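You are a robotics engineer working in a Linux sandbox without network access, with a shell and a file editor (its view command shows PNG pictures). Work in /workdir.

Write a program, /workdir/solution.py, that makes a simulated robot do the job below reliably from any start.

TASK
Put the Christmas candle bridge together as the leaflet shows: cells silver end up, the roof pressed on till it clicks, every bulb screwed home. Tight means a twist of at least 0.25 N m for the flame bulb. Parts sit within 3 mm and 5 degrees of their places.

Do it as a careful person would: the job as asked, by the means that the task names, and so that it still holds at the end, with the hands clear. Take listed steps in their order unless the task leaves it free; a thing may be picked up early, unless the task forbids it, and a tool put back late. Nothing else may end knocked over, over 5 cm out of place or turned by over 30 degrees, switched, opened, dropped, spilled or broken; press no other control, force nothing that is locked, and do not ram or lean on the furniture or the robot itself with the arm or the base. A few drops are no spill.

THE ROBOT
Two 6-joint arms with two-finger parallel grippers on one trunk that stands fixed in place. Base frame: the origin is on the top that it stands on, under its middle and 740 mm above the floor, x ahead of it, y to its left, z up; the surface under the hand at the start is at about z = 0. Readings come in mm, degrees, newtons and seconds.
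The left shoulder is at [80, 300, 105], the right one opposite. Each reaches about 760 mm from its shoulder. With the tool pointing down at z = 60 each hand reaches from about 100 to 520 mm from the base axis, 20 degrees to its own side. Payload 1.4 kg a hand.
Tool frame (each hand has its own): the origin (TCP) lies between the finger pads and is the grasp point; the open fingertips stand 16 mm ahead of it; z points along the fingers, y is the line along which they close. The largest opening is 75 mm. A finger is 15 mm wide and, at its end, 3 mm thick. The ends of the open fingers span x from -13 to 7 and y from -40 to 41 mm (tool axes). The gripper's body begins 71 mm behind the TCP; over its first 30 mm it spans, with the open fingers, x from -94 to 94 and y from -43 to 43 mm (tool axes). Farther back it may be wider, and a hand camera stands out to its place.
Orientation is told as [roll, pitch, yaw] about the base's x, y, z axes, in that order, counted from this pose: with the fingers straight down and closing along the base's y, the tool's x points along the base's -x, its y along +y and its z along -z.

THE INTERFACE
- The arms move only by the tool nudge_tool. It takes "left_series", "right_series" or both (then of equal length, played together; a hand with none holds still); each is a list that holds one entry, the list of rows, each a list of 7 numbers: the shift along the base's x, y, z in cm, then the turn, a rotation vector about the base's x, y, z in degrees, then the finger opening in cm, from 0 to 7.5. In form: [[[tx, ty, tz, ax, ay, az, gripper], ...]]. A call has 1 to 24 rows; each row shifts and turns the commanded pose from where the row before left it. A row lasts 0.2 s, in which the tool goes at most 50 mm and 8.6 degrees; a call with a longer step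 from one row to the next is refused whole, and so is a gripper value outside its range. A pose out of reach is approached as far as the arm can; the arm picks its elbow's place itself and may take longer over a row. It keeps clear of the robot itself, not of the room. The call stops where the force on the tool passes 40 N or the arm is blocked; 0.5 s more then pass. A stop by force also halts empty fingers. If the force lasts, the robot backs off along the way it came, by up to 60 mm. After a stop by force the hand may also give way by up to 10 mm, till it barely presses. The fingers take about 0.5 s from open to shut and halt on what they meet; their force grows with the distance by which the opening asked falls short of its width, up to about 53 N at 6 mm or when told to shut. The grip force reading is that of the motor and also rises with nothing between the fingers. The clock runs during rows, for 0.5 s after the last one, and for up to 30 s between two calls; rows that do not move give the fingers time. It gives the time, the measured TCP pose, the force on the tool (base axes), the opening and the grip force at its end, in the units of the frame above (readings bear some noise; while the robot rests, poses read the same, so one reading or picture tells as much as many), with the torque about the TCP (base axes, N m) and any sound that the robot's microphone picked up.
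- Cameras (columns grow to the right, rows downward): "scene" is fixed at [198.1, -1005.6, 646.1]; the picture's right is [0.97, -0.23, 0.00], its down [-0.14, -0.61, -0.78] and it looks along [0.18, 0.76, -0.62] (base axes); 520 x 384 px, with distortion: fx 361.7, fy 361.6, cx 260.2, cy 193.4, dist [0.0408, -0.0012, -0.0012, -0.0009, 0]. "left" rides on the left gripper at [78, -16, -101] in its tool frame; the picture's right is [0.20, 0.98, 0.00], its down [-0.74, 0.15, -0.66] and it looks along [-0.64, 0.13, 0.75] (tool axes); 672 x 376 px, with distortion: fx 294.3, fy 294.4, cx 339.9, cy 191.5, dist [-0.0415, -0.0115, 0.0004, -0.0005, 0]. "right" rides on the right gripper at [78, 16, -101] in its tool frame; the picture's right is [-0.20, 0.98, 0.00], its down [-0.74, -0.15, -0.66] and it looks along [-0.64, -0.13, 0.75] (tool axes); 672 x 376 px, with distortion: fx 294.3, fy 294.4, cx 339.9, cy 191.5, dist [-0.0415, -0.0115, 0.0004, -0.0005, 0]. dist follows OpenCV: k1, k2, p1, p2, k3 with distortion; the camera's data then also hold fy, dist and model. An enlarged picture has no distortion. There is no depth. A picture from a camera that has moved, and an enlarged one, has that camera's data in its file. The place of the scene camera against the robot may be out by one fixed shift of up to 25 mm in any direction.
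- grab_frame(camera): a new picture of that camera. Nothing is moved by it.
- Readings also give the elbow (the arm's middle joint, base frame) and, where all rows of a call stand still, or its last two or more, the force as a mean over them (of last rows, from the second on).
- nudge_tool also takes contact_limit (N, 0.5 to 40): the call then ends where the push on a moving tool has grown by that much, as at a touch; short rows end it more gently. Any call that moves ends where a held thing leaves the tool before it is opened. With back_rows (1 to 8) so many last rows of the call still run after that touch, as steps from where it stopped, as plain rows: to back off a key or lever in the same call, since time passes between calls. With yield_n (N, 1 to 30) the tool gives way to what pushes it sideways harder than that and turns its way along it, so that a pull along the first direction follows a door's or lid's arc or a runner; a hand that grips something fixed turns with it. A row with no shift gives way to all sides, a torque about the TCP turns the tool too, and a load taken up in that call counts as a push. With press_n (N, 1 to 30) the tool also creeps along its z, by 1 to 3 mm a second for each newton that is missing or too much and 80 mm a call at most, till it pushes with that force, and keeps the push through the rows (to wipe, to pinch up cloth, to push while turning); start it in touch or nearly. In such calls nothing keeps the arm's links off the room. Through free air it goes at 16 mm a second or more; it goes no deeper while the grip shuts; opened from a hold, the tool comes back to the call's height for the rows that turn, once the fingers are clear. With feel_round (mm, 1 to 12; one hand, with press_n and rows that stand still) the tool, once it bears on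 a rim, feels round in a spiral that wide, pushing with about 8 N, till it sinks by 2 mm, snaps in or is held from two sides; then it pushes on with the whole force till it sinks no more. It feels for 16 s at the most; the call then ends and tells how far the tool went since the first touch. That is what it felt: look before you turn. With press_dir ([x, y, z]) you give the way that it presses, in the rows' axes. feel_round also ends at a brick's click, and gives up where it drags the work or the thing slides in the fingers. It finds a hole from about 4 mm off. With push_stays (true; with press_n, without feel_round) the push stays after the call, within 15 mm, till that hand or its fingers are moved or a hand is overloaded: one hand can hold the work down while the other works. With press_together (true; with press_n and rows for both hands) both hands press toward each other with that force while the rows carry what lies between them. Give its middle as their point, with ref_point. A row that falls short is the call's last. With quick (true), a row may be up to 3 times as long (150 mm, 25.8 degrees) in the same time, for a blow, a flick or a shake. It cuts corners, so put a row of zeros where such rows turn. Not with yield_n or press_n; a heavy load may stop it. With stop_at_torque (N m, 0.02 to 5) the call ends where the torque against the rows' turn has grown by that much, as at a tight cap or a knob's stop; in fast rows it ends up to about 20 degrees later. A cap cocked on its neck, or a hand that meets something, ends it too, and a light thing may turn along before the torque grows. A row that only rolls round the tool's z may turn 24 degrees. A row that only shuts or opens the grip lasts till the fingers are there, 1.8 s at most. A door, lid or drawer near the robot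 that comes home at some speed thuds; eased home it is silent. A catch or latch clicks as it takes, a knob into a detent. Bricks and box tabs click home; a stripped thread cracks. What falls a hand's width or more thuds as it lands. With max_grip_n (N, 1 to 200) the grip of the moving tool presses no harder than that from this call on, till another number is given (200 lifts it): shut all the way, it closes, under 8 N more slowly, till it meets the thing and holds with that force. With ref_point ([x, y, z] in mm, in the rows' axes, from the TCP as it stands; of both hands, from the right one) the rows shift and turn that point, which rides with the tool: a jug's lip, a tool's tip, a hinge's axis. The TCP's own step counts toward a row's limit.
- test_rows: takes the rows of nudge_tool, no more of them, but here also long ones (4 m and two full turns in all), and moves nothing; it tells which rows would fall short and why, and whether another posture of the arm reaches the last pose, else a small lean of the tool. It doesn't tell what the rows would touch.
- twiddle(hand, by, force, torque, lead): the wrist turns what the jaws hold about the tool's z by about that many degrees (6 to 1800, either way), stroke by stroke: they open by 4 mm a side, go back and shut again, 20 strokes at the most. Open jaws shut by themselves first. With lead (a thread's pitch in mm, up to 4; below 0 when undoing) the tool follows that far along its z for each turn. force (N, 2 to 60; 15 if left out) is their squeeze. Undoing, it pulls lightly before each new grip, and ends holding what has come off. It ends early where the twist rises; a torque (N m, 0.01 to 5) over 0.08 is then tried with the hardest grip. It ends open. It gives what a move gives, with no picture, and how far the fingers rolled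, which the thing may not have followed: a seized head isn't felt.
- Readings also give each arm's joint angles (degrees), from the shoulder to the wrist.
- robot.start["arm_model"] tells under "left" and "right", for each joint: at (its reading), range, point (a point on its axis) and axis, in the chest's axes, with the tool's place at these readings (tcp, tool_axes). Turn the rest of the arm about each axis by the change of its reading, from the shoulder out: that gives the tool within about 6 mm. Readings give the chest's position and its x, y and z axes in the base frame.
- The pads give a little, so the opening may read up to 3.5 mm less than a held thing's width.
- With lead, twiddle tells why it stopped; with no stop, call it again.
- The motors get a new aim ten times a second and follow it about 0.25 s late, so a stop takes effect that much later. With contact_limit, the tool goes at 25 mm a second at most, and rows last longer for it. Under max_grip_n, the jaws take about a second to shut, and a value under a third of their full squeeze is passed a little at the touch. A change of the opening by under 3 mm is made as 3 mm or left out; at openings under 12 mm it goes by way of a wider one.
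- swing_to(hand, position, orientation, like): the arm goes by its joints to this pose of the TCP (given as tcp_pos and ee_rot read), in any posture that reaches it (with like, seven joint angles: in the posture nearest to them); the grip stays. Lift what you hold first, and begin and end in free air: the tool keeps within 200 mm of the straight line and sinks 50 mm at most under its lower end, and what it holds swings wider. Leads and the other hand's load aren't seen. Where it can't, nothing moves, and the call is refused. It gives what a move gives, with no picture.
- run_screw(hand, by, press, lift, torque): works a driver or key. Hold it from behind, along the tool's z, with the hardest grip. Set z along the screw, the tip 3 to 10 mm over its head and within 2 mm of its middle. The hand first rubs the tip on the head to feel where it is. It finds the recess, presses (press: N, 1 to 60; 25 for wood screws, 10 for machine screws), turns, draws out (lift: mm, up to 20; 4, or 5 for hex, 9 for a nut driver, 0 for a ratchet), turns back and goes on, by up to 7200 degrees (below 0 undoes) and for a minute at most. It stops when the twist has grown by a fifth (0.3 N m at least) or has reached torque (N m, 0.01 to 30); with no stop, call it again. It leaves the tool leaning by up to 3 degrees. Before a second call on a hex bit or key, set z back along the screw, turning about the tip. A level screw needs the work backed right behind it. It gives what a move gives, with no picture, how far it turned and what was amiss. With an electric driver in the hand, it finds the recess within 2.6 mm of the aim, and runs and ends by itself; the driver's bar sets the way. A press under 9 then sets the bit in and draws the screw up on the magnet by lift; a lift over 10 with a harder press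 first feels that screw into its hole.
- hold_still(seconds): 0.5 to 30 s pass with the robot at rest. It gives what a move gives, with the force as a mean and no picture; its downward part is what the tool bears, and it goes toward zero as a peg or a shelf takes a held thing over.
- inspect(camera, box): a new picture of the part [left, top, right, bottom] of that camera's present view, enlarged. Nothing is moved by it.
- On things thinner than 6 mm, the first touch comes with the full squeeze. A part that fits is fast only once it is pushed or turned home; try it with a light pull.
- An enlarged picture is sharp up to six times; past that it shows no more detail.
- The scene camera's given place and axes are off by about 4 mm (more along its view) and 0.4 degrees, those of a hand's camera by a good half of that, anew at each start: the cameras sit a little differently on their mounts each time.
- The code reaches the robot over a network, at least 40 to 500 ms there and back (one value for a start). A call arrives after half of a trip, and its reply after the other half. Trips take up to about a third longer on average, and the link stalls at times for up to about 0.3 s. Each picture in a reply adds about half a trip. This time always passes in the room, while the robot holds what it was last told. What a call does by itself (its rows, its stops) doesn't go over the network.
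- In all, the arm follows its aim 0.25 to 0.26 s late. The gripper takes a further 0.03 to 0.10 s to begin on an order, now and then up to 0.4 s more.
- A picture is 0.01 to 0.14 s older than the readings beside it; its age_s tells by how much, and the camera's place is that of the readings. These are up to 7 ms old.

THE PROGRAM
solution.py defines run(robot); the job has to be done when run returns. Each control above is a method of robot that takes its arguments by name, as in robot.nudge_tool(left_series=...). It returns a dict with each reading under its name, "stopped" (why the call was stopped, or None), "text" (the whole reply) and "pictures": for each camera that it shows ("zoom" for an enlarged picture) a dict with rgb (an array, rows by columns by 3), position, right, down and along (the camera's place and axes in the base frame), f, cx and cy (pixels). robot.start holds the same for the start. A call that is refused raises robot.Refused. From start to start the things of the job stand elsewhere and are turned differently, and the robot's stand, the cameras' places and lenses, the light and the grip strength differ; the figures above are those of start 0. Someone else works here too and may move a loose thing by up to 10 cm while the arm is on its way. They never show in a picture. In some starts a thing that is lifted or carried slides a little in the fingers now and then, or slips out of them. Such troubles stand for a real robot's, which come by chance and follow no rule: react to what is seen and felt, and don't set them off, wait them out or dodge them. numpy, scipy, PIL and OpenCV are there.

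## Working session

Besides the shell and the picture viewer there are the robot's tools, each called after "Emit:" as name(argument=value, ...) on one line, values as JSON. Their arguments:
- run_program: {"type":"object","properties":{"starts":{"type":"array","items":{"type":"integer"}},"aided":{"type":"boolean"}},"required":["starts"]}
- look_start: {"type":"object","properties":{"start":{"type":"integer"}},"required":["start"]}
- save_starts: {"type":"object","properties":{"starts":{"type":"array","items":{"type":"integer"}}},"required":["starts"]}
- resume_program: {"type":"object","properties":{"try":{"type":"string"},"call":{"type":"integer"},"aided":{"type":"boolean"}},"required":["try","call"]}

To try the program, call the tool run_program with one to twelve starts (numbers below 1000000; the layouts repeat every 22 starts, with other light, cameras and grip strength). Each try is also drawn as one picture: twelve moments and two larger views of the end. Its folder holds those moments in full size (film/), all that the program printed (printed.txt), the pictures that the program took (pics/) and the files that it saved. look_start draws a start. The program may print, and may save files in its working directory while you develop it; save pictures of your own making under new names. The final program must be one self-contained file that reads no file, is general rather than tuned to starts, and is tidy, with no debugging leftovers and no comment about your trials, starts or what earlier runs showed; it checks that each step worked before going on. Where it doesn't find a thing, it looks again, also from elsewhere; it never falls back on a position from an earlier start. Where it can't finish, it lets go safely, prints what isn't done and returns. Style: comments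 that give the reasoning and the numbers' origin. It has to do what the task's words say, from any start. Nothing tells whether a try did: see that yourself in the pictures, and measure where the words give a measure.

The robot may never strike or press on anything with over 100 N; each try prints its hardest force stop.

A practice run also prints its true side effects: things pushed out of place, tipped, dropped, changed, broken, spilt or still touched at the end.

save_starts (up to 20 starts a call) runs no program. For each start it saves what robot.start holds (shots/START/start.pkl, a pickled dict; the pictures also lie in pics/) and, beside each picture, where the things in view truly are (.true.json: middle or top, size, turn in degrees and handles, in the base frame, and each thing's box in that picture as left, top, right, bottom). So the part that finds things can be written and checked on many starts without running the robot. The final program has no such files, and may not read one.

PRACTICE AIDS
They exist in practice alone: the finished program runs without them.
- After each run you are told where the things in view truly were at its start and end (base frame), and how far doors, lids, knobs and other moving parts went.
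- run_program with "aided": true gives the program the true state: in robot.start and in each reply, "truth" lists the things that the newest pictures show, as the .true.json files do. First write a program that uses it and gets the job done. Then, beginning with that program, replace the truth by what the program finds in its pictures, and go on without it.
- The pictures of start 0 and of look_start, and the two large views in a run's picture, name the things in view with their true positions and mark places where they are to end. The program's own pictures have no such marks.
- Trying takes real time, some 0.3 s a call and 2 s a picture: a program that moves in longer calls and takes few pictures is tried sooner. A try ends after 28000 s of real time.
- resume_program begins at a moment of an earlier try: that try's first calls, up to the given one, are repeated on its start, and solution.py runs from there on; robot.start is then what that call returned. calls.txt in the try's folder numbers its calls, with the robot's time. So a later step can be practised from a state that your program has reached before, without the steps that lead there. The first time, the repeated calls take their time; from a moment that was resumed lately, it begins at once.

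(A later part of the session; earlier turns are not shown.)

View /workdir/tmp/a.png

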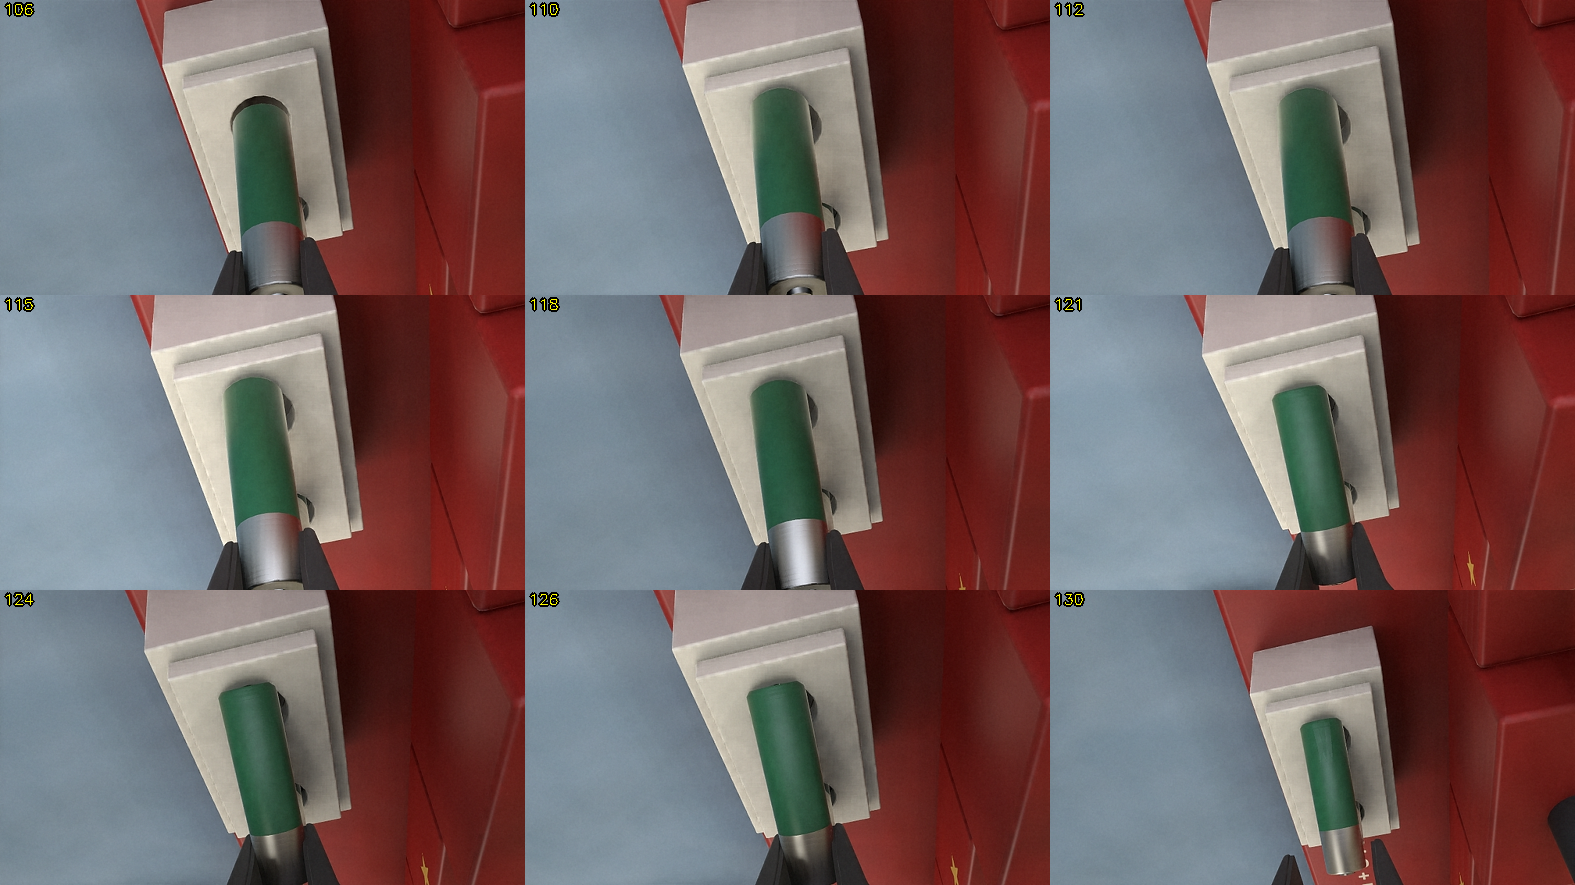

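```bash
cd /workdir && cat src/l_job.py src/z_run.txt src/c_things.py
```

```text
# ---------------------------------------------------------------- the job

class Job(Fitter):
    """Works through the goals. Whatever goes wrong, it frees its hands, looks at how things stand, and goes on from there."""

    def __init__(self, robot):
        super().__init__(robot)
        self.done, self.wanted = set(), None
        # An odd picture or posture may also leave a sum without an answer; that is dealt with like any other trouble.
        self.faults = (Trouble, robot.Refused, ArithmeticError, ValueError, IndexError, cv2.error)

    def open_goals(self):
        return [goal for goal in GOALS if goal not in self.done or goal.kind is ROOF and not self.clicked()]

    def plan(self, goal):
        """What to take next and how: a part for this goal, or else one that lies on or close beside such a part."""
        if not self.loose(goal.kind):
            self.wants = np.ones(len(self.grid))
            self.search(most=25)
        things = [t for t in self.loose(goal.kind) if t is self.parts.get(goal)] or self.loose(goal.kind)
        free = [t for t in things if not self.blockers(t)]
        if free:
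            taking, stations = self.choose(free, goal)
            if taking[0] < np.inf:
                return taking[1:], stations

        def apart(other):
            return min(norm(apply(other.T, other.kind.centre) - apply(t.T, t.kind.centre)) for t in things)

        beside = sorted((t for kind in PARTS for t in self.loose(kind) if things and 0 < apart(t) < 80), key=apart)
        for other in [b for t in things for b in self.blockers(t)] + beside:
            if not self.blockers(other):
                taking, stations = self.choose([other], [g for g in GOALS if g.kind is other.kind][-1], at_once=False)
                if taking[0] < np.inf:
                    return taking[1:], stations
        self.dead_ends += 1
        for thing in things:  # it may only seem so because it was seen from afar
            X = apply(thing.T, thing.kind.centre)
            hand = min(self.hands, key=lambda h: norm(X - h.foot))
            self.look_at(hand, X)
            if thing in self.things:
                self.peer(hand, thing)
        raise Trouble(f"no {goal.kind.name} can be reached")

    def fetch(self, goal):
        """Take a part so that it can be fitted, by way of the table if need be. Returns the hand that holds it."""
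        for _ in range(8):
            (hand, thing, hold, part, tool), stations = self.plan(goal)
            self.wanted = thing
            self.take(hand, thing, hold, part, tool)
            self.parts.pop(goal, None)
            grips = inv(thing.grip)[None]
            at_once = self.fitting(hand, hold, goal, grips)[0].min() if thing.kind is goal.kind else np.inf
            if self.engaged(hand, goal) or stations is None and at_once < 10:
                return hand
            cost, tools = self.laying(hand, hold, stations or self.way_stations(goal), grips)
            if at_once < cost.min(initial=40):
                return hand
            # Short trips are safer; a bulb that is held on its cone, from 30 mm up, is only put aside and taken anew.
            cost += np.linalg.norm(tools[..., :3, 3] - hand.tool()[:3, 3], axis=-1) / 300
            if cost.min(initial=np.inf) < np.inf and not (thing.kind is BULB and hold.point[2] > 30):
                self.lay(hand, tools[np.unravel_index(cost.argmin(), cost.shape)])
            else:
                self.put_aside(hand)
        raise Trouble(f"no good hold on a {goal.kind.name}")

    def attempt(self, goal):
        """One go at a goal, from whatever state the last one has left."""
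        if goal.kind is ROOF and self.seated(goal) and not self.clicked():
            self.set_free(self.parts[goal], self.where(self.parts[goal]), 1.5, 2)
        if not self.seated(goal):
            hand = self.fetch(goal)
            if not self.engaged(hand, goal):
                self.thread(hand, goal)
            if goal.kind is not BULB:
                self.push_home(hand, goal)
            self.let_go(hand, goal)
            if not self.seated(goal):
                raise Trouble("it does not sit in its place")
        if goal.kind is ROOF and not self.clicked():
            raise Trouble("its catch does not hold")
        if goal.kind is BULB:
            self.wanted = self.parts[goal]
            self.screw(goal)

    def free(self, hand, goal):
        """Bring a hand up out of the work, and put down what it holds. A part that has left it may have fallen into its seat."""
        thing, opening = hand.load, hand.reading("finger_gap")
        if thing is None:
            if hand.opening == 0 and opening > 3:
                hand.set_opening(min(opening + 11, 75))
            self.lift(hand, RISE * (hand.tool()[2, 3] < 200))
            return
        x, y, z = self.offset(hand, goal)[:3, 3]
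        at_seat = thing.kind is goal.kind and math.hypot(x, y) < 15
        if opening > 3:
            self.lift(hand, max(goal.rise - z, 10) if at_seat else RISE)
            self.put_aside(hand)
        elif at_seat:
            self.let_go(hand, goal)
        else:
            hand.load = None
            self.forget(thing)

    def recover(self, goal):
        """After a trouble. A part that has thwarted three tries is perhaps not what or where it seems, and is sought anew."""
        thing, self.wanted = self.wanted, None
        if thing:
            thing.failures += 1
        for hand in [h for h in self.hands if h not in self.parked]:
            spot = hand.tool()[:3, 3]
            self.free(hand, goal)
            if thing and thing.failures >= 3 and thing.place is None and thing not in self.parts.values():
                self.forget(thing)
            self.search(spot, least=1, most=6)

    def achieve(self, goal):
        """Go at a goal until it is met; false after twelve goes, or when even the most daring ways lead nowhere."""
        troubled, self.dead_ends = False, 0
        for _ in range(12):
            if self.dead_ends > 4:
                break
            try:
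                if troubled:
                    self.recover(goal)
                self.attempt(goal)
                return True
            except self.faults as why:
                print(f"{goal.name}: {why}")
                troubled = True
        return False

    def work(self):
        self.survey()
        while self.open_goals():
            goal = self.open_goals()[0]
            if not self.achieve(goal):
                break
            self.done.add(goal)

    def leave(self):
        """Put down whatever is held, and take the hands away."""
        for hand in self.hands:
            for _ in range(3):
                with contextlib.suppress(*self.faults):
                    if self.open_goals() and self.grid is not None and hand not in self.parked:
                        self.free(hand, self.open_goals()[0])
                    if hand.parking is not None:
                        self.park(hand)
                    break


def run(robot):
    """Do the job; whatever becomes of it, end with empty hands clear of the work, and tell what is left."""
    job = Job(robot)
    try:
        job.work()
    except job.faults as why:
        print(why)
    job.leave()
    left = [goal.name for goal in job.open_goals()]
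    print("Not done: " + ", ".join(left) if left else "The candle bridge is put together.")


# ---------------------------------------------------------------- the things (sizes fitted to enlarged pictures, mm)

class Kind:
    """A kind of thing, with its origin in the middle of its foot and z up its axis.

    pieces are what it shows, close what it shows when enlarged, prisms what it takes up, and shade its colour class.
    Each rest is a way that it can lie on the table: a pose, and the turn about the upright after which it looks the
    same again (0: it is round)."""

    def __init__(self, name, count, shade, pieces, prisms, rests, close=None):
        self.name, self.count, self.shade, self.pieces, self.prisms = name, count, shade, pieces, prisms
        self.rests, self.seats = rests, ()
        self.close = self.on_bridge = close or pieces
        self.body = [s for s in pieces if s.colour in (pieces[0].colour, "silver")]
        corners = np.vstack([s.corners for s in pieces])
        self.low, self.high = corners.min(0), corners.max(0)
        self.centre, self.radius = (self.low + self.high) / 2, norm(self.high - self.low) / 2
        rng, body = np.random.default_rng(0), pieces[0]
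        self.face = np.prod(np.sort(np.ptp(body.corners, axis=0))[1:])
        a, b = body.corners[rng.integers(len(body.corners), size=(2, 48))]
        self.inside = body.centre + 0.85 * (a + rng.random((48, 1)) * (b - a) - body.centre)

    def balls_at(self, T):
        """Balls that fill it out when it is carried at the pose T."""
        size = self.high - self.low
        r = size.min() / 2
        counts = np.ceil((size - 2 * r) / r - 0.1).astype(int) + 1
        X = np.stack(np.meshgrid(*map(np.linspace, self.low + r, self.high - r, counts)), -1).reshape(-1, 3)
        if self.rests[0][1] == 0 and size[0] > size[2]:
            X = ring(size[0] / 2 - r, r, 12)
        return np.c_[apply(T, X), np.full(len(X), r * 1.1)]


def lowest(kind, T):
    return min(apply(T, s.corners)[:, 2].min() for s in kind.pieces)


def lying(radius):
    return pose((0, 0, radius), rot(EY * math.pi / 2))


def holder(name, half, height, seats, more, prisms=()):
    lo, hi = (-half[0], -half[1], 0), (*half, height)
    kind = Kind(name, 1, "wood", [block(lo, hi, "wood", 1), *more], [slab(lo, hi), *prisms], [(pose(), math.pi)])
    kind.seats = seats
    return kind


# The bridge's axes: origin on the table under the middle post, x away from the cottage, y along the row.
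STEPS = [np.array([0.0, 72.0 * k, 88.0 - 24.0 * abs(k)]) for k in range(-2, 3)]
POST, PLATE_TOP, EAVES, LIP = 66.0, 17.8, 45.4, 52.0
COTTAGE = np.array([-69.8, 0, 0])
CELL_HOLES = [COTTAGE + (0, y, LIP) for y in (-16, 16)]

RED_PARTS = [block((-97, -189, 1.1), (29, 189, PLATE_TOP), "red", 1.5)] + [
    block((-23.3, y - 35.4, 14), (23.3, y + 35.4, z), "red", 1.5) for _, y, z in STEPS]
WHITE_PARTS = [block(COTTAGE + (-20.8, -33.9, PLATE_TOP), COTTAGE + (20.8, 33.9, EAVES), "white"),
               block(COTTAGE + (-17.4, -30.2, EAVES), COTTAGE + (17.4, 30.2, LIP), "white")]
BRIDGE = Kind("bridge", 1, "red",
              RED_PARTS + WHITE_PARTS + [lathe([(7, 0), (7, POST)], "dark", s) for s in STEPS]
              + [Rim(s + EZ * POST, 5.5, "dark") for s in STEPS] + [Rim(c, 7.6, "dark") for c in CELL_HOLES],
              [slab(s.corners.min(0), s.corners.max(0)) for s in RED_PARTS + WHITE_PARTS]
              + [rod(7, s, s + EZ * POST) for s in STEPS], [(pose(), 2 * math.pi)])

# From afar the sides of a cell's silver end only mirror their surroundings.
CELL_SHAFT, CELL_END = lathe([(6.9, 0), (6.9, 33.4)], "green"), [(6.9, 48.1), (6.4, 48.8)]
CELL = Kind("cell", 2, "cell", [CELL_SHAFT, lathe([(6.9, 33.4), (6.9, 47.6)]), lathe([(6.9, 47.6), *CELL_END], "silver")],
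            [rod(7, (0, 0, 0), (0, 0, 50))], [(pose(), 0), (lying(7), 2 * math.pi)],
            [CELL_SHAFT, lathe([(6.9, 33.4), *CELL_END], "silver")])
ROOF = Kind("roof", 1, "dark",
            [Solid([(x, y, z) for x, z in ((-21.2, 0), (21.2, 0), (-21.2, 24.3), (21.2, 24.3), (0, 40.7))
                    for y in (-34.2, 34.2)], "slate")],
            [slab((-21.2, -34.2, 0), (21.2, 34.2, 29)), slab((-13, -34.2, 0), (13, 34.2, 41))], [(pose(), math.pi)])
DISH_WALL, DISH_MOUTH = [(16, 0), (20.85, 1.9), (20.9, 12)], Rim((0, 0, 12), 19.04, "any")
DISH_RIMS = [Rim((0, 0, 12), 20.9, "yellow"), DISH_MOUTH, Rim((0, 0, 3), 7.78, "any", mouth=DISH_MOUTH)]
DISH = Kind("dish", 5, "warm", [lathe(DISH_WALL, "yellow")], [rod(21, (0, 0, 0), (0, 0, 12))], [(pose(), 0)],
            [lathe(DISH_WALL, "yellow"), *DISH_RIMS])
DISH.on_bridge = [lathe(DISH_WALL), *DISH_RIMS[:2]]  # there its wall mirrors the red
SLEEVE = Kind("sleeve", 5, "white",
              [lathe([(10.85, 0.4), (10.85, 61.6)], "white"), Rim((0, 0, 61.8), 7.7, "dark"), Rim((0, 0, 0.2), 7.7, "dark", -1)],
              [rod(11, (0, 0, 0), (0, 0, 62))], [(pose(), 0), (lying(11), math.pi)])
GLASS = lathe([(7.1, 9.6), (9.5, 13.8), (10.3, 20), (10.3, 27.7), (7.8, 37.6), (4.9, 45), (1.25, 54)], "yellow")
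THREAD = [(2.8, 0.35), (4.26, 2), (4.26, 9.6)]
BULB = Kind("bulb", 5, "warm", [GLASS, lathe(THREAD)],
            [rod(4.5, (0, 0, 0), (0, 0, 54)), rod(10.4, (0, 0, 10), (0, 0, 33)), rod(8.5, (0, 0, 33), (0, 0, 44))],
            [(lying(10.3), 2 * math.pi)], [GLASS, lathe(THREAD, "silver")])
BULB.on_bridge = BULB.pieces
PARTS = (CELL, ROOF, DISH, SLEEVE, BULB)

ROW = 47.8 * np.arange(-2, 3)
HOLDERS = (holder("bulb strip", (22, 119), 17.8, [(BULB, (0, y, 9)) for y in ROW], [Rim((0, y, 17.8), 4.9, "dark") for y in ROW]),
           holder("peg strip", (21.4, 119), 11.8, [(SLEEVE, (0, y, 12)) for y in ROW],
                  [lathe([(6.4, 11.8), (6.4, 33.1)], "wood", (0, y, 0)) for y in ROW],
                  [rod(6.5, (0, y, 0), (0, y, 33.5)) for y in ROW]),
           holder("cell block", (19.9, 42), 22.1, [(CELL, (0, y, 5)) for y in (-21, 21)],
                  [Rim((0, y, 22.1), 7.7, "dark") for y in (-21, 21)]))
BULB_STRIP, PEG_STRIP = HOLDERS[:2]

# The leaflet stands like a tent; its origin is in the middle of the front edge. Sizes include 8 mm to spare.
LEAFLET = Kind("leaflet", 1, "white", [Solid([(x, y, z) for x, z in ((-8, 0), (148, 273), (160, 273), (260, 0))
                                             for y in (-221, 221)])],
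               [(pose((0, 0, 0), rot(EY * 30 * DEG)) @ T, half, r) for T, half, r in [slab((-7, -221, -10), (60, 221, 312))]]
               + [slab((120, -221, 0), (260, 221, 200))], [(pose(), 2 * math.pi)])
TABLE = np.array([(-470, -690), (350, 690)])  # in the bridge's axes; a wall stands behind its far edge

# A finger's sections: z, the x of its two edges, and the y of its two faces counted from the pad.
FINGER = np.array([(16, 6.5, -5.6, -0.1, 2.9), (-10.1, 7, -27.3, 0.5, 6.8), (-53.9, 8, -55.3, 2.8, 24), (-70, 8.4, -72, 2, 24)])
LINK = Kind("stretch of an arm", 0, None, [lathe([(30, -42), (46, -15), (46, 15), (30, 42)])], [], [])
CARRIAGE = [block((-94, -46, -100), (16, 46, -66))]


def fingers(opening):
    pieces = []
    for side in (-1, 1):
        cuts = [[(x, side * (opening / 2 + y), z) for x in (near, far) for y in (inner, outer)]
                for z, near, far, inner, outer in FINGER]
        pieces += [Solid(cuts[0] + cuts[1], "dark"), Solid(cuts[1] + cuts[2] + cuts[3], "dark")]
    return pieces
```

```bash
cd /workdir && cat src/j_hand.py && cat src/d_belief.py
```

```text
# ---------------------------------------------------------------- taking a part and putting it down

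def in_axes(cov, R):
    """The covariance of a pose, told in axes in which its present axes are R."""
    B = np.kron(np.eye(2), R)
    return B @ cov @ B.T


def sliding(thing, shift, turn, across=0.35):
    """The covariance of a held part's pose after it has slid and turned along the pads by about so much, and less across."""
    arm = -thing.grip[:3, :3] @ thing.hold.point
    turns = np.array([EX * across, EY, EZ * across]) * turn * DEG
    if thing.kind is not ROOF:
        turns = turns - np.outer(turns @ thing.grip[:3, 2], thing.grip[:3, 2])
    steps = np.vstack([np.c_[np.diag([shift, across * shift, shift]), np.zeros((3, 3))], np.c_[cross(turns, arm), turns]])
    return steps.T @ steps + spread(0.01, 0.01)


class Handler(Planner):
    """Takes parts, watches them in the hand, and lets them go."""
    SHORT = 7.0  # a long move dips by some millimetres before it ends, so it stops this far above anything that it could catch on

    def straight(self, hand, *goals):
        """Move the tool along straight lines through these poses."""
        Q = np.vstack([hand.line(a, b) for a, b in zip((hand.tool(), *goals), goals)])
        if hand.leeway(Q).min() < min(hand.leeway(hand.q), 0):
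            raise Trouble("the way is out of reach")
        self.parked.discard(hand)
        stop = hand.follow(Q, 30)
        if stop:
            raise Trouble(f"the {hand.hand} hand was stopped: {stop}")

    def lift(self, hand, height=RISE):
        """Go straight up by this much; from where a joint is at its end, the shoulder alone does the rest."""
        goal = shifted(hand.tool(), height * EZ)
        Q = hand.line(hand.tool(), goal, 3)
        Q = np.vstack([hand.q, Q[np.cumprod(hand.leeway(Q) > min(hand.leeway(hand.q), 0.7 * DEG)) > 0]])
        T = hand.tool(Q[-1])
        hand.follow(np.vstack([Q, Q[-1] + hand.swing(T, goal[2, 3] - T[2, 3])[0]]), 30)

    def close_up(self, hand, thing):
        return self.enlarged(hand, apply(self.where(thing), thing.kind.centre), thing.kind.radius + 6)

    def peer(self, hand, thing):
        """Look closely at a loose thing. True if it is there."""
        pic = self.close_up(hand, thing)
        found = self.track(hand, pic, thing)
        if not found and thing.kind is BULB:  # from afar its two ends are easily taken for each other
            self.admit(hand, pic, [(BULB, turned(thing.T, EZ * math.pi, apply(thing.T, 26 * EZ)))], [thing])
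        return bool(found)

    def holds(self, hand, hold):
        """Whether the fingers stand as far apart as on a part; the pads give by up to 3.5 mm."""
        return -5 < hand.reading("finger_gap") - hold.width < 3

    def without_bridge(self, pic):
        """The picture with the edges of the bridge and its parts struck out, lest a held part's edges be fitted to them."""
        view = copy.copy(pic)
        view.covered = pic.covered.copy()
        radius = max(2, round(0.6 * pic.scale(pic.T[:3, 3] + 150 * pic.T[:3, 2])))
        for thing in [self.bridge, *self.placed()]:
            for u, v in edge_points(pic, thing.kind.on_bridge, self.where(thing), self.others(pic, thing), radius)[1]:
                cv2.circle(view.covered, (round(u), round(v)), radius, 1, -1)
        return view

    def watch(self, hand, pic):
        """Fit the part in the hand; it is taken to have slid only if the picture bears that out clearly. True if it was found."""
        thing, tool, pic = hand.load, hand.tool(), self.without_bridge(pic)
        straight, best = thing.kind in (CELL, SLEEVE), None
        across = 0.04 if straight else 0.35  # a straight wall stays flat on the pads
        # A straight part's sides fit however far it has slid along itself, so the fit is also begun from farther out; and from
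        # tipped poses, since the two edges of a rim are easily taken for each other.
        for shift, turn, out, tip, enough in ((0.15, 0.4, 0, 0, 1), (2.5, 6, 0, 0, 1), (6, 16, 0, 0, 0.8),
                                              *[(8, 12, out, 0, 0.8) for out in (8, 16) if straight],
                                              (2.5, 6, 0, 4, 0.9), (2.5, 6, 0, -4, 0.9)):
            if best is None or best[0].share < enough:
                S = in_axes(thing.grip_doubt + sliding(thing, shift, turn, across if shift > 1 else 0.35), tool[:3, :3])
                if tip:
                    near = apply(best[0].T, thing.kind.centre) + tool[:3, 0] * thing.hold.width / 2
                    fit = self.fit(pic, thing, S, turned(best[0].T, tool[:3, 1] * tip * DEG, near), widest=5)
                else:
                    fit = self.fit(pic, thing, S, self.where(thing) @ pose(-out * EZ) if out else None)
                if best is None or fit.share > best[0].share + 0.08 and fit.hits > best[0].hits + 5:
                    best = fit, S
        fit, S = best
        if fit.hits < 12 or fit.share < 0.55:
            return False
        thing.grip = inv(tool) @ fit.T
        thing.grip_doubt = in_axes(np.linalg.inv(np.linalg.inv(S) + fit.info), tool[:3, :3].T)
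        return True

    def check_load(self, hand):
        if hand.reading("finger_gap") < 3:
            raise Trouble(f"the {hand.load.kind.name} has left the fingers")

    def come_down(self, hand, thing, tool):
        """Lower the open fingers round a thing, until the tool has this pose in the thing's axes.

        A long move strays by up to 3 mm, so it ends above whatever the fingers pass closely; small shifts do the rest."""
        goal, balls, heights = thing.T @ tool, hand.balls(), np.arange(1, RISE + 1, 2)
        way = hand.solve(hand.above(goal, heights[:, None]))
        if not self.room(hand, [thing]).clearance(way, balls).min() > self.margin() - 1.1:
            raise Trouble(f"the way down to the {thing.kind.name} is not free")
        tips = balls[balls[:, 2] > -15]
        close = self.room(hand).distances(apply(hand.tool(way), tips[:, :3]), tips[:, 3]).min(1) < 4
        height = np.clip(heights[close].max(initial=0) + 2, self.SHORT, 24)  # 24 mm up, the fingers clear the highest holder
        near = hand.tool(way[0] + hand.shifting(way[0], goal[:3, 3], (hand.above(goal, height - 1) - goal)[:3, 3]))
        try:
            self.straight(hand, hand.above(goal, RISE), near)
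            self.peer(hand, thing)
            if height > self.SHORT:
                for z in np.linspace(height, 0, math.ceil(height / 9), endpoint=False):
                    hand.settle(hand.above(thing.T @ tool, z), 0.7)
            hand.settle(thing.T @ tool, 1.2)
        except Trouble:
            # Beside its own feet the robot may refuse the last millimetres; the pads may reach the part all the same.
            miss = gap(hand.tool(), thing.T @ tool)
            if not (hand.barred and norm(miss[:2]) < 5 and abs(miss[2]) < 13):
                raise

    def take(self, hand, thing, hold, part, tool):
        """Pick a thing up; `part` and `tool` are the poses, in its axes, that it and the tool have once the fingers are shut."""
        self.use(hand)
        skew = angle(part[:3, 2] * np.sign(part[2, 2]), EZ) if thing.kind is not ROOF else abs(yaw_of(part))
        hand.opening = min(hold.width + 12 + 25 * skew, 75)
        before = thing.T
        self.mishaps.append(before @ tool)  # until it has worked
        self.go(hand, hand.solve(hand.above(before @ tool, RISE)))
        seen = thing in self.look(hand)
        seen = thing in self.things and (self.peer(hand, thing) or seen)
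        if not seen or thing not in self.things or norm(gap(before, thing.T)[:3]) > 8:
            raise Trouble(f"the {thing.kind.name} is not where it was")
        self.come_down(hand, thing, tool)
        hand.set_opening(0, hold.force)
        if not self.holds(hand, hold):
            self.belief.loosen(thing, 0.02 * first_doubt(thing.kind, thing.T))
            raise Trouble(f"the fingers did not close on the {thing.kind.name}")
        grip = inv(hand.tool()) @ thing.T @ part
        # The pads bring the part to their middle and turn it until it lies along them.
        point = apply(grip, hold.point)
        if hold.liked is not None:
            line = grip[:3, :3] @ (inv(part) @ tool)[:3, 1] if thing.kind is ROOF else EY - grip[:3, 2] * grip[1, 2]
            grip = turned(grip, rotvec(turn_between(unit(line), EY)), point)
        self.belief.remove(thing)
        thing.holder, thing.hold, thing.grip, hand.load = hand, hold, shifted(grip, -point[1] * EY), thing
        thing.grip_doubt = sliding(thing, 1.0, 3)
        self.lift(hand)
        self.check_load(hand)
        if not self.watch(hand, self.close_up(hand, thing)):
            raise Trouble(f"the {thing.kind.name} does not sit in the fingers as it should")
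        self.mishaps.pop()

    def set_free(self, thing, T, shift, turn):
        """The thing is loose again, at about T."""
        if thing.holder:
            thing.holder.load = None
        thing.T, thing.holder, thing.place, thing.misses = T, None, None, 0
        self.belief.add(thing, spread(shift, (turn, turn, turn if thing.kind is ROOF else 0.01), T[:3, :3]))

    def lay(self, hand, tool):
        """Put the part down on the table, where the tool has about this pose."""
        thing = hand.load
        self.go(hand, hand.solve(hand.above(tool, RISE)))
        self.check_load(hand)
        self.look(hand)
        margin = self.SHORT if self.watch(hand, self.close_up(hand, thing)) else 20
        balls = thing.kind.balls_at(tool @ thing.grip)
        if self.room(hand).distances(balls[None, :, :3], balls[:, 3]).min() < 5:
            raise Trouble("the spot is no longer free")
        balls = hand_balls(hand.sign, thing.hold.width)
        low = min(lowest(thing.kind, tool @ thing.grip), (apply(tool, balls[:, :3])[:, 2] - balls[:, 3]).min())
        self.straight(hand, shifted(tool, (margin - low) * EZ))
        hand.press(3, int(margin))
        hand.set_opening(min(hand.reading("finger_gap") + 11, 75))
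        self.set_free(thing, self.where(thing), 2.5, 4)
        self.lift(hand)
        self.look(hand)

    def put_aside(self, hand):
        """Put the part down on a free spot nearby: in one of its rests if the hand can do that, else tilted as it is."""
        thing = hand.load
        T, rests = self.where(thing), [rest for rest, _ in thing.kind.rests]
        for drop, near in ((0, T[:3, 3]), (0, T[:3, 3]), (0, None), (5, None), (10, None), (20, None)):
            poses = self.free_poses(thing.kind, rests + [shifted(T, -lowest(thing.kind, T) * EZ)], near)
            tilted = np.min([np.abs(poses[:, 2, 2] - rest[2, 2]) for rest in rests], 0) > 1e-6
            far = np.linalg.norm(poses[:, :3, 3] - T[:3, 3], axis=1) / 150
            cost, tools = self.laying(hand, thing.hold, (shifted(poses, drop * EZ), far + 8 * tilted), inv(thing.grip)[None])
            if cost.min() < np.inf:
                return self.lay(hand, tools[np.unravel_index(cost.argmin(), cost.shape)])
        raise Trouble(f"there is no spot for the {thing.kind.name}")


# ---------------------------------------------------------------- what is known, and how well

class Arm(Chain):
    """An arm together with the errors of its readings, which are some millimetres and degrees.

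    The errors are a pose of the foot, a pose of the camera on the wrist, and five terms for each joint: an offset,
    an eccentric encoder (sine, cosine), sag under the links' weight, and a rest that only holds nearby."""
    WEIGHTS = np.array([12.0, 10.0, 4.5, 3.5, 7.0])  # newtons; rough values do, since the sag per N m is learned
    NEARBY, NEARBY_RANGE = 0.08 * DEG, 10 * DEG
    DOUBT = np.r_[[12, 12, 8], np.radians(np.r_[[1.5] * 3, [1, 1, 1, 3, 3, 3], [0.25] * 12, [0, .1, .1, .5, .5, .5]]),
                  [NEARBY] * 6, [4, 4, 4], np.radians([1.5] * 3)]

    def __init__(self, start, hand):
        super().__init__(start, hand)
        self.hand = hand
        self.base, self.slack = pose(self.foot), np.zeros((5, 6))
        self.camera = inv(read_pose(start, hand)) @ Picture(start["pictures"][hand]).given
        self.tcp = inv(self.camera)  # the point between the pads, as the camera sees it
        self.q = self.inverse(read_pose(start, hand))

    def terms(self, q):
        T, points, axes = self.frames(q)
        middles = np.concatenate([(points[..., 1:5, :] + points[..., 2:6, :]) / 2,
                                  points[..., 5:, :] + 70 * T[..., None, :3, 2]], -2)
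        carried = np.triu(np.ones((6, 5)), -1) * self.WEIGHTS / 1000
        moments = carried @ middles - carried.sum(1)[:, None] * points
        torque = moments[..., 0] * axes[..., 1] - moments[..., 1] * axes[..., 0]
        return np.stack([np.ones_like(q), np.sin(q), np.cos(q), torque, np.ones_like(q)], -2)

    def links(self, q):
        """For joint readings q: the camera's true pose, and the joints' true points and axes."""
        T, points, axes = self.frames(q + (self.terms(q) * self.slack).sum(-2))
        B = self.base @ pose(-self.foot)
        return B @ T @ self.camera, apply(B, points), axes @ B[:3, :3].T

    def eye(self, q=None):
        return self.links(self.q if q is None else q)[0]

    def tool(self, q=None):
        return self.eye(q) @ self.tcp

    def solve(self, T):
        """The joint readings at which the tool truly stands at T; NaN where it cannot."""
        true = self.inverse(pose(self.foot) @ inv(self.base) @ T @ inv(self.camera @ self.tcp), strict=True)
        q = true - self.slack[0]
        for _ in range(2):
            q = true - (self.terms(q) * self.slack).sum(-2)
        return q

    def leeway(self, q):
        """How far the nearest joint is from its limit; the elbow counts as stretched 12 degrees before it is."""
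        low = np.maximum(self.limits[:, 0], np.radians([-180, -180, 26, -180, -180, -180]))
        return np.nan_to_num(np.minimum(q - low, self.limits[:, 1] - q).min(-1), nan=-9.0)

    def effect(self, X):
        """How each error term moves a thing at X that rides with the camera."""
        eye, points, axes = self.links(self.q)

        def about(directions, origins):
            return np.vstack([cross(directions, X - origins).T, directions.T])

        joints = about(axes, points)
        return np.hstack([np.eye(6)[:, :3], about(np.eye(3), self.base[:3, 3]), *(joints * t for t in self.terms(self.q)),
                          np.vstack([eye[:3, :3], np.zeros((3, 3))]), about(eye[:3, :3].T, eye[:3, 3])])

    def amend(self, step):
        self.base = moved(self.base, step[:6])
        self.slack = self.slack + step[6:36].reshape(5, 6)
        self.camera = self.camera @ pose(step[36:39], rot(step[39:]))


class Thing:
    """Something on the table. `holder` is the arm that carries it, and `grip` its pose in that tool's axes."""

    def __init__(self, kind, T):
        self.kind, self.T = kind, T
        self.holder = self.grip = self.grip_doubt = self.hold = self.place = None
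        self.sightings = self.misses = self.failures = 0

    def amend(self, step):
        self.T = moved(self.T, step)


class Belief:
    """A Kalman filter over the arms' errors and the things' poses: every look at a thing also calibrates the arm."""

    def __init__(self):
        self.members, self.P = [], np.zeros((0, 0))

    def add(self, member, cov):
        n = len(self.P)
        self.P = np.pad(self.P, (0, len(cov)))
        self.P[n:, n:] = cov
        member.slot = np.arange(n, len(self.P))
        self.members.append(member)

    def remove(self, member):
        if member in self.members:
            self.members.remove(member)
            self.P = np.delete(np.delete(self.P, member.slot, 0), member.slot, 1)
            for other in self.members:
                other.slot = other.slot - len(member.slot) * (other.slot[0] > member.slot[0])

    def doubt(self, member):
        return self.P[np.ix_(member.slot, member.slot)]

    def loosen(self, member, cov):
        self.P[np.ix_(member.slot, member.slot)] += cov

    def arrive(self, arm, q):
        """The arm now reads q: what only held near its last posture fades."""
        if norm(q - arm.q) > 1e-6:
            keep = 0.97 * np.exp(-np.abs(q - arm.q) / arm.NEARBY_RANGE)
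            nearby = arm.slot[30:36]
            self.P[nearby] *= keep[:, None]
            self.P[:, nearby] *= keep
            self.P[nearby, nearby] += (1 - keep ** 2) * arm.NEARBY ** 2
            arm.slack[4] *= keep
            arm.q = q

    def seen_from(self, arm, thing):
        """How the thing's pose against the arm's camera hangs on the unknowns, and that pose's covariance."""
        H = np.zeros((6, len(self.P)))
        H[:, thing.slot] = np.eye(6)
        if arm:
            H[:, arm.slot] = -arm.effect(thing.T[:3, 3])
        return H, H @ self.P @ H.T

    def absorb(self, H, S, step, info):
        """Take in a fit that began with the covariance S, moved by `step` and brought the information `info`."""
        gain = np.linalg.solve(S, H @ self.P).T
        self.P -= gain @ (S - np.linalg.inv(np.linalg.inv(S) + info)) @ gain.T
        self.P = (self.P + self.P.T) / 2
        change = gain @ step
        for member in self.members:
            member.amend(change[member.slot])

    def pin(self, thing, T, cov):
        """The thing is at T in the room, within that covariance."""
        H, S = self.seen_from(None, thing)
        self.absorb(H, S, S @ np.linalg.solve(S + cov, gap(thing.T, T)), np.linalg.inv(cov))
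```

```bash
cd /workdir && cat src/g_scene.py && cat tmp/s218.py | head -60
```

```text
# ---------------------------------------------------------------- keeping track of what is where

class Scene:
    """The things on the table, kept up to date from the hands' pictures."""
    CELL_SIZE = 6.0  # of the floor map

    def __init__(self, robot):
        self.robot, self.belief, self.sounds = robot, Belief(), []
        self.hands = [Hand(robot, name, self.belief, self.sounds) for name in HANDS]
        self.gains = {name: balance(data) for name, data in robot.start["pictures"].items()}
        self.things, self.bridge, self.leaflet, self.site = [], None, None, None

    def loose(self, kind):
        """The things of this kind that wait on the table and were seen often enough to be sure of, best seen first."""
        return sorted((t for t in self.things if t.kind is kind and t.sightings >= 3 and t.place is None and not t.holder),
                      key=lambda t: -t.sightings)

    def placed(self):
        return [t for t in self.things if t.place is not None]

    def where(self, thing):
        if thing.holder:
            return thing.holder.tool() @ thing.grip
        return thing.T if thing.place is None else self.bridge.T @ thing.place

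    def forget(self, thing):
        if thing in self.things:
            self.things.remove(thing)
        self.belief.remove(thing)

    def picture(self, hand, data, opening=None):
        pic = Picture(data, self.gains[hand.hand])
        hand.note_picture(pic)
        return hand.lens(pic, opening)

    def others(self, pic, thing):
        """What may hide part of the thing."""
        eye, found = pic.T[:3, 3], []
        ray = apply(self.where(thing), thing.kind.centre) - eye
        there = [(t.kind, self.where(t)) for t in self.things + [self.leaflet] * bool(self.leaflet) if t is not thing]
        for kind, T in there + [(LINK, pose(X)) for hand in self.hands for X in arm_balls(*hand.links(hand.q)[1:])[0]]:
            to = apply(T, kind.centre) - eye
            if norm(to - ray * np.clip(to @ ray / (ray @ ray), 0, 1)) < kind.radius + thing.kind.radius:
                found.append((kind.pieces, T))
        return found

    def fit(self, pic, thing, S, begin=None, pieces=None, widest=16):
        """Fit the thing's edges, searching as far as the covariance S lets its corners stray."""
        T, kind = self.where(thing), thing.kind
        scale = pic.scale(T[:3, 3])
        stray = math.sqrt(np.trace(S[:3, :3]) / 2 + np.trace(S[3:, 3:]) * kind.radius ** 2 / 3) * min(scale, 5.0)
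        reach = min(max(2 + 2 * stray, 3) if begin is None else max(0.13 * kind.radius * min(scale, 5.0), 4), widest)
        reaches = np.geomspace(reach, 2, 2 + int(reach / 4.5)).round().astype(int)
        pieces = pieces or (kind.close if pic.enlarged else kind.pieces)
        return fit_edges([(pic, self.others(pic, thing))], pieces, T, S, reaches, begin)

    def colours(self, pic, thing, T, shade=None):
        """Of the pixels where its body should show at T: the shares in its own colour and in the table's, and their number."""
        mask = cv2.erode(pic.paint(pic.blank(), thing.kind.body, T), np.ones((3, 3), np.uint8))
        v, u = np.nonzero(mask & (pic.covered == 0))
        step = 1 + len(u) // 150
        v, u = v[::step], u[::step]
        rays, depth = pic.rays(np.c_[u, v]), np.full((2, len(u)), np.inf)
        for pieces, S in [(thing.kind.pieces, T), *self.others(pic, thing)]:
            for s in pieces:
                if isinstance(s, Solid):
                    row = int(S is not T or s not in thing.kind.body)
                    depth[row] = np.minimum(depth[row], s.entry(apply(inv(S), pic.T[:3, 3]), rays @ S[:3, :3]))
        v, u = v[depth[0] < depth[1]], u[depth[0] < depth[1]]
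        if len(u) == 0:
            return 0.0, 0.0, 0
        return pic.shades[shade or thing.kind.shade][v, u].mean(), pic.shades["table"][v, u].mean(), len(u) * step

    def track(self, hand, pic, thing, begin=None):
        """Look for a thing where it should be. True if it is there, False if it is not, None if the picture cannot tell."""
        H, S = self.belief.seen_from(hand, thing)
        fit = self.fit(pic, thing, S, begin)
        own, table, count = self.colours(pic, thing, fit.T)
        step = gap(thing.T, fit.T)
        if fit.hits >= 10 and fit.share > 0.55 and own > 0.35 and step @ np.linalg.solve(S, step) < 40:
            self.belief.absorb(H, S, step, fit.info)
            pic.T = hand.eye()
            thing.sightings, thing.misses = thing.sightings + 1, 0
            self.snap(thing)
            if thing.kind is PEG_STRIP and has_holes(pic, thing.T):
                thing.kind = BULB_STRIP
            return True
        own, table, count = self.colours(pic, thing, thing.T)
        return False if count > 40 and (table > 0.5 or own < 0.2) else None

    def level(self, X):
        """The height of what a part at X lies on: the table, or the bridge's plate if it has fallen there."""
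        x, y, _ = apply(inv(self.bridge.T), X)
        return PLATE_TOP * (RED_PARTS[0].distance(np.array([x, y, PLATE_TOP / 2])) < 0)

    def snap(self, thing):
        """Once a thing's height and tilt are plain, and they are those of a rest, it is taken to rest exactly so."""
        doubt = self.belief.doubt(thing)
        if not 0.3 ** 2 < doubt[2, 2] < 1.6 ** 2 or thing.sightings < 3:
            return
        for rest, _ in thing.kind.rests:
            up = thing.T[:3, :3] @ rest[2, :3]
            centre = apply(thing.T, thing.kind.centre)
            T = turned(thing.T, rotvec(turn_between(up, EZ)), centre)
            drop = T[2, 3] - rest[2, 3] - self.level(centre)
            if angle(up, EZ) < 5 * DEG and abs(drop) < 2.6:
                self.belief.pin(thing, shifted(T, -drop * EZ), spread((300, 300, 0.25), (0.3, 0.3, 60)))

    def add(self, kind, T):
        thing = Thing(kind, T)
        self.belief.add(thing, first_doubt(kind, T))
        self.things.append(thing)
        return thing

    def on_the_table(self, pic, X):
        """Whether a thing could stand at X and be seen there."""
        eye, p, M = pic.T[:3, 3], apply(inv(self.site), X), inv(self.leaflet.T)
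        return ((TABLE[0] < p[:2]).all() and (p[:2] < TABLE[1]).all() and norm(X - eye) < 750 and norm(X[:2]) > 60
                and not any((np.abs(X - hand.base[:3, 3])[:2] < (42, 108)).all() for hand in self.hands)
                and not LEAFLET.pieces[0].hides(apply(M, eye), apply(M, X[None]))[0])

    def explained(self, pic, missed=(), colours=None):
        """The pixels on known things, or on their pieces of these colours."""
        mask = pic.blank()
        for thing in self.things:
            if thing not in missed:
                pic.paint(mask, [s for s in thing.kind.pieces if not colours or s.colour in colours], self.where(thing))
        return pic.grown(mask, 2) > 0

    def discover(self, hand, pic, missed):
        """Find things in the holders' seats, and in the patches of colour that no known thing explains."""
        for thing in [t for t in self.things if t.kind.seats and t not in missed]:
            for kind, at in thing.kind.seats:
                T = thing.T @ pose(at)
                if (not any(norm(self.where(t)[:3, 3] - T[:3, 3]) < 15 for t in self.things if t.kind is kind and t not in missed)
                        and self.colours(pic, Thing(kind, T), T)[0] > 0.3):
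                    self.admit(hand, pic, [(kind, T)], missed)
        paper = pic.paint(pic.blank(), LEAFLET.pieces, self.leaflet.T) > 0
        for shade, kinds, alike in (("wood", HOLDERS, ("wood", "yellow")), ("green", [CELL], ("green",)),
                                    ("dark", [ROOF], ("slate", "dark", "white", "silver", "green", "yellow", "wood", None)),
                                    ("white", [SLEEVE], ("white", "silver", "slate", None)),
                                    ("gold", [DISH, BULB], ("yellow",)), ("warm", [DISH, BULB], ("wood", "yellow"))):
            patches = pic.shades[shade] & ~self.explained(pic, missed, alike) & (pic.covered == 0)
            votes = np.where(patches, 1, np.where(self.explained(pic, missed) | (pic.covered > 0), -0.2, -1)).astype(np.float32)
            # Specks are dropped, but for green ones: a far cell shows no more than that.
            solid = patches.astype(np.uint8) if shade == "green" else pic.grown(pic.grown(patches & ~paper, -1), 1)
            _, _, stats, centres = cv2.connectedComponentsWithStats(solid)
            for (_, _, w, h, area), uv in zip(stats[1:], centres[1:]):
                X = pic.on_level(uv, 15)
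                fitting = [k for k in kinds if 0.2 < area / pic.scale(X) ** 2 / k.face < (6 if k in PARTS else 2.2)]
                if fitting and self.on_the_table(pic, X):
                    matches = [(score, k, T) for k in fitting
                               for T, score in match_outline(pic, k, votes, uv, max(w, h) / 2, self.level(X))]
                    self.admit(hand, pic, [m[1:] for m in sorted(matches, key=lambda m: -m[0])[:3] if m[0] > 0.45], missed)

    def admit(self, hand, pic, matches, missed):
        """Take the match whose edges bear it out best for a new thing; it replaces one that was not found there."""
        things, best, best_score = self.things, None, 0
        self.things = [t for t in things if t not in missed]
        for kind, T in matches:
            if pic.shows(pic.project(apply(T, kind.inside))).mean() > 0.85:
                guess = Thing(kind, T)
                fit = self.fit(pic, guess, first_doubt(kind, T), T)
                own, _, count = self.colours(pic, guess, fit.T)
                pure = count > 8 and own > (0.45 if kind is CELL else 0.62)  # its surroundings bleed into a slim cell
                score = fit.hits - 0.6 * fit.total
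                if fit.hits >= 12 and fit.share > 0.68 and score > best_score and pure and abs(fit.T[2, 3] - T[2, 3]) < 22:
                    best, best_score = (kind, T, fit.T), score
        self.things = things
        if best:
            kind, T, fitted = best
            for old in [t for t in missed if t in things and t.kind.shade == kind.shade]:
                if norm(apply(old.T, old.kind.centre) - apply(fitted, kind.centre)) < 0.8 * max(kind.radius, old.kind.radius):
                    self.forget(old)
            thing = self.add(kind, T)
            if not self.track(hand, pic, thing, fitted):
                self.forget(thing)

    def track_bridge(self, hand, pic):
        """Look for the bridge where it should be, and failing that anywhere in the picture. True if it was found."""
        if pic.shows(pic.project(apply(self.bridge.T, STEPS))).sum() < 2 and pic.shades["red"].mean() < 0.04:
            return None
        seen = self.track(hand, pic, self.bridge)
        if not seen and not pic.enlarged:
            T, score = find_bridge(pic)
            if score > 0.5:
                seen = self.track(hand, pic, self.bridge, T)
            if score > 0.5 and not seen:  # it may have been pushed
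                sure = self.belief.P.copy()
                self.belief.loosen(self.bridge, first_doubt(BRIDGE, T))
                seen = self.track(hand, pic, self.bridge, T)
                if not seen:
                    self.belief.P = sure
        return seen

    def study(self, hand, pic):
        """Take in a picture. Returns the things that it shows."""
        seen = [self.bridge] if self.track_bridge(hand, pic) else []
        if self.leaflet is None:
            return seen
        missed = []
        for thing in sorted(self.things, key=lambda t: -t.sightings):
            centre = apply(thing.T, thing.kind.centre)
            if thing is self.bridge or thing.holder or thing.place is not None or norm(centre - pic.T[:3, 3]) > 750:
                continue
            if not pic.shows(pic.project(apply(thing.T, thing.kind.inside))).any():
                continue
            found = self.track(hand, pic, thing)
            (seen if found else missed).append(thing)
            thing.misses += found is False
        if not pic.enlarged:
            before = set(self.things)
            self.discover(hand, pic, missed)
            seen += [t for t in self.things if t not in before]
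        for thing in missed:
            if thing.misses > (thing.sightings > 2):
                self.forget(thing)
        # Where two entries have run together, the smaller or less seen one was the other thing, or a part of it.
        for thing in seen:
            X = apply(thing.T, thing.kind.inside)
            for other in self.things:
                seated = thing.T[2, 2] > 0.9 and any(kind is thing.kind for kind, _ in other.kind.seats)
                size = round(other.kind.radius / thing.kind.radius - 1)
                if other is not thing and not seated and (size, other.sightings) >= (0, thing.sightings * (size == 0)):
                    Y = apply(inv(self.where(other)), X)
                    if norm(Y[0]) < 2 * other.kind.radius + 60 and (other.kind.pieces[0].distance(Y) < 0).mean() > 0.33:
                        self.forget(thing)
                        break
        return [t for t in seen if t in self.things]

    def find_leaflet(self, pics):
        """Lay the pictures on the table's plane; the leaflet's front edge is where the table gives way to paper."""
        xs, ys = (np.arange(lo, hi, self.CELL_SIZE) for lo, hi in TABLE.T)
        X = apply(self.site, np.stack(np.meshgrid(xs, ys, [0.0], indexing="ij"), -1)[:, :, 0])
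        table, paper = np.zeros((2, len(xs), len(ys)))
        for pic in pics:
            uv = pic.project(X)
            ok = pic.shows(uv) & (np.linalg.norm(X - pic.T[:3, 3], axis=-1) < 750)
            u, v = np.round(uv[ok]).astype(int).T
            table[ok] += pic.shades["table"][v, u]
            paper[ok] += pic.shades["white"][v, u]
        votes = np.clip(paper, 0, 1) - np.clip(table, 0, 2)
        best, best_score = None, -9e9
        x, y = np.meshgrid(np.arange(-12, 13) * self.CELL_SIZE, np.arange(-44, 45) * self.CELL_SIZE, indexing="ij")
        for yaw in np.arange(-14, 15, 2) * DEG:
            ahead, aside = x * math.cos(yaw) + y * math.sin(yaw), np.abs(y * math.cos(yaw) - x * math.sin(yaw))
            stencil = 1.5 * ((0 < ahead) & (ahead < 30) & (aside < 212)) - 0.5 * ((np.abs(ahead) < 30) & (aside < 250))
            _, score, _, (j, i) = cv2.minMaxLoc(cv2.filter2D(votes, -1, stencil, borderType=cv2.BORDER_CONSTANT))
            if score > best_score:
                best, best_score = self.site @ on_table(xs[i], ys[j], yaw), score
        self.leaflet = Thing(LEAFLET, best)


def first_doubt(kind, T):
    """How far a match may be off. Parts may stand on something or lean against it; round ones need no roll."""
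    if kind not in PARTS:
        return spread((60, 60, 0.05), (0.02, 0.02, 10))
    tilt = 3 if T[2, 2] > 0.9 else 14
    return spread((40, 40, 7 if kind is SLEEVE else 4), 0) + spread(0, (tilt, tilt, 10 if kind is ROOF else 0.01), T[:3, :3])


def has_holes(pic, T):
    """The two strips have nearly one outline, but the bulbs' one has holes, a third as bright as the wood between them."""
    holes, wood = (pic.project(apply(T, [(0, y, 17.8) for y in row])) for row in (ROW, (ROW[1:] + ROW[:-1]) / 2))
    holes, wood = (pic.rgb[(*np.round(uv[pic.shows(uv)]).astype(int).T[::-1], 0)] for uv in (holes, wood))
    return len(holes) > 2 and len(wood) > 1 and np.median(holes) < 0.47 * np.median(wood)


def find_bridge(pic):
    """The bridge's pose from one picture alone, and its score."""
    red = pic.shades["red"]
    # Bare table speaks against the bridge; anything else may be an arm in front of it.
    votes = np.where(red, 1, np.where(pic.shades["table"], -1, -0.3)).astype(np.float32) * (pic.covered == 0)
    _, _, stats, centres = cv2.connectedComponentsWithStats(pic.grown(red, 1))
    found = [(None, 0.0)]
    for k in 1 + np.argsort(-stats[1:, cv2.CC_STAT_AREA])[:2]:
        X = pic.on_level(centres[k], 30)
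        if norm(X[:2]) < 900 and stats[k, cv2.CC_STAT_AREA] > 0.12 * BRIDGE.face * pic.scale(X) ** 2:
            found += match_outline(pic, BRIDGE, votes, centres[k], 60 * pic.scale(X))
    return max(found, key=lambda f: f[1])
from dev import *
g=load(*ALL); globals().update({k:v for k,v in g.items() if not k.startswith('__')})
def shots(run):
    calls=[l.split() for l in open(f'/workdir/runs/{run}/calls.txt')]
    S=[int(c[0]) for c in calls if c[3] in('grab_frame','inspect')]
    fs=sorted((f for f in glob.glob(f'/workdir/runs/{run}/pics/*.png') if not os.path.basename(f).startswith('000')),key=lambda f:int(os.path.basename(f).split('_')[0]))
    return dict(zip(S,fs))
start=pickle.load(open('shots/20/start.pkl','rb'))
if __name__=='__main__':
  M=shots('045_start218')
  ch=Chain(start,'left'); print(np.degrees(ch.limits).T)
  cam=inv(read_pose(start,'left'))@Picture(start['pictures']['left']).given
  for n in (1437,1440,1443,1500,1600,1833):
    n=min(M,key=lambda k:abs(k-n)); T=Picture(loadpic(M[n])).given@inv(cam); q=ch.inverse(T); print(n,T[:3,3],np.degrees(q),'centre',ch.frames(q)[1][4]-ch.foot)
```

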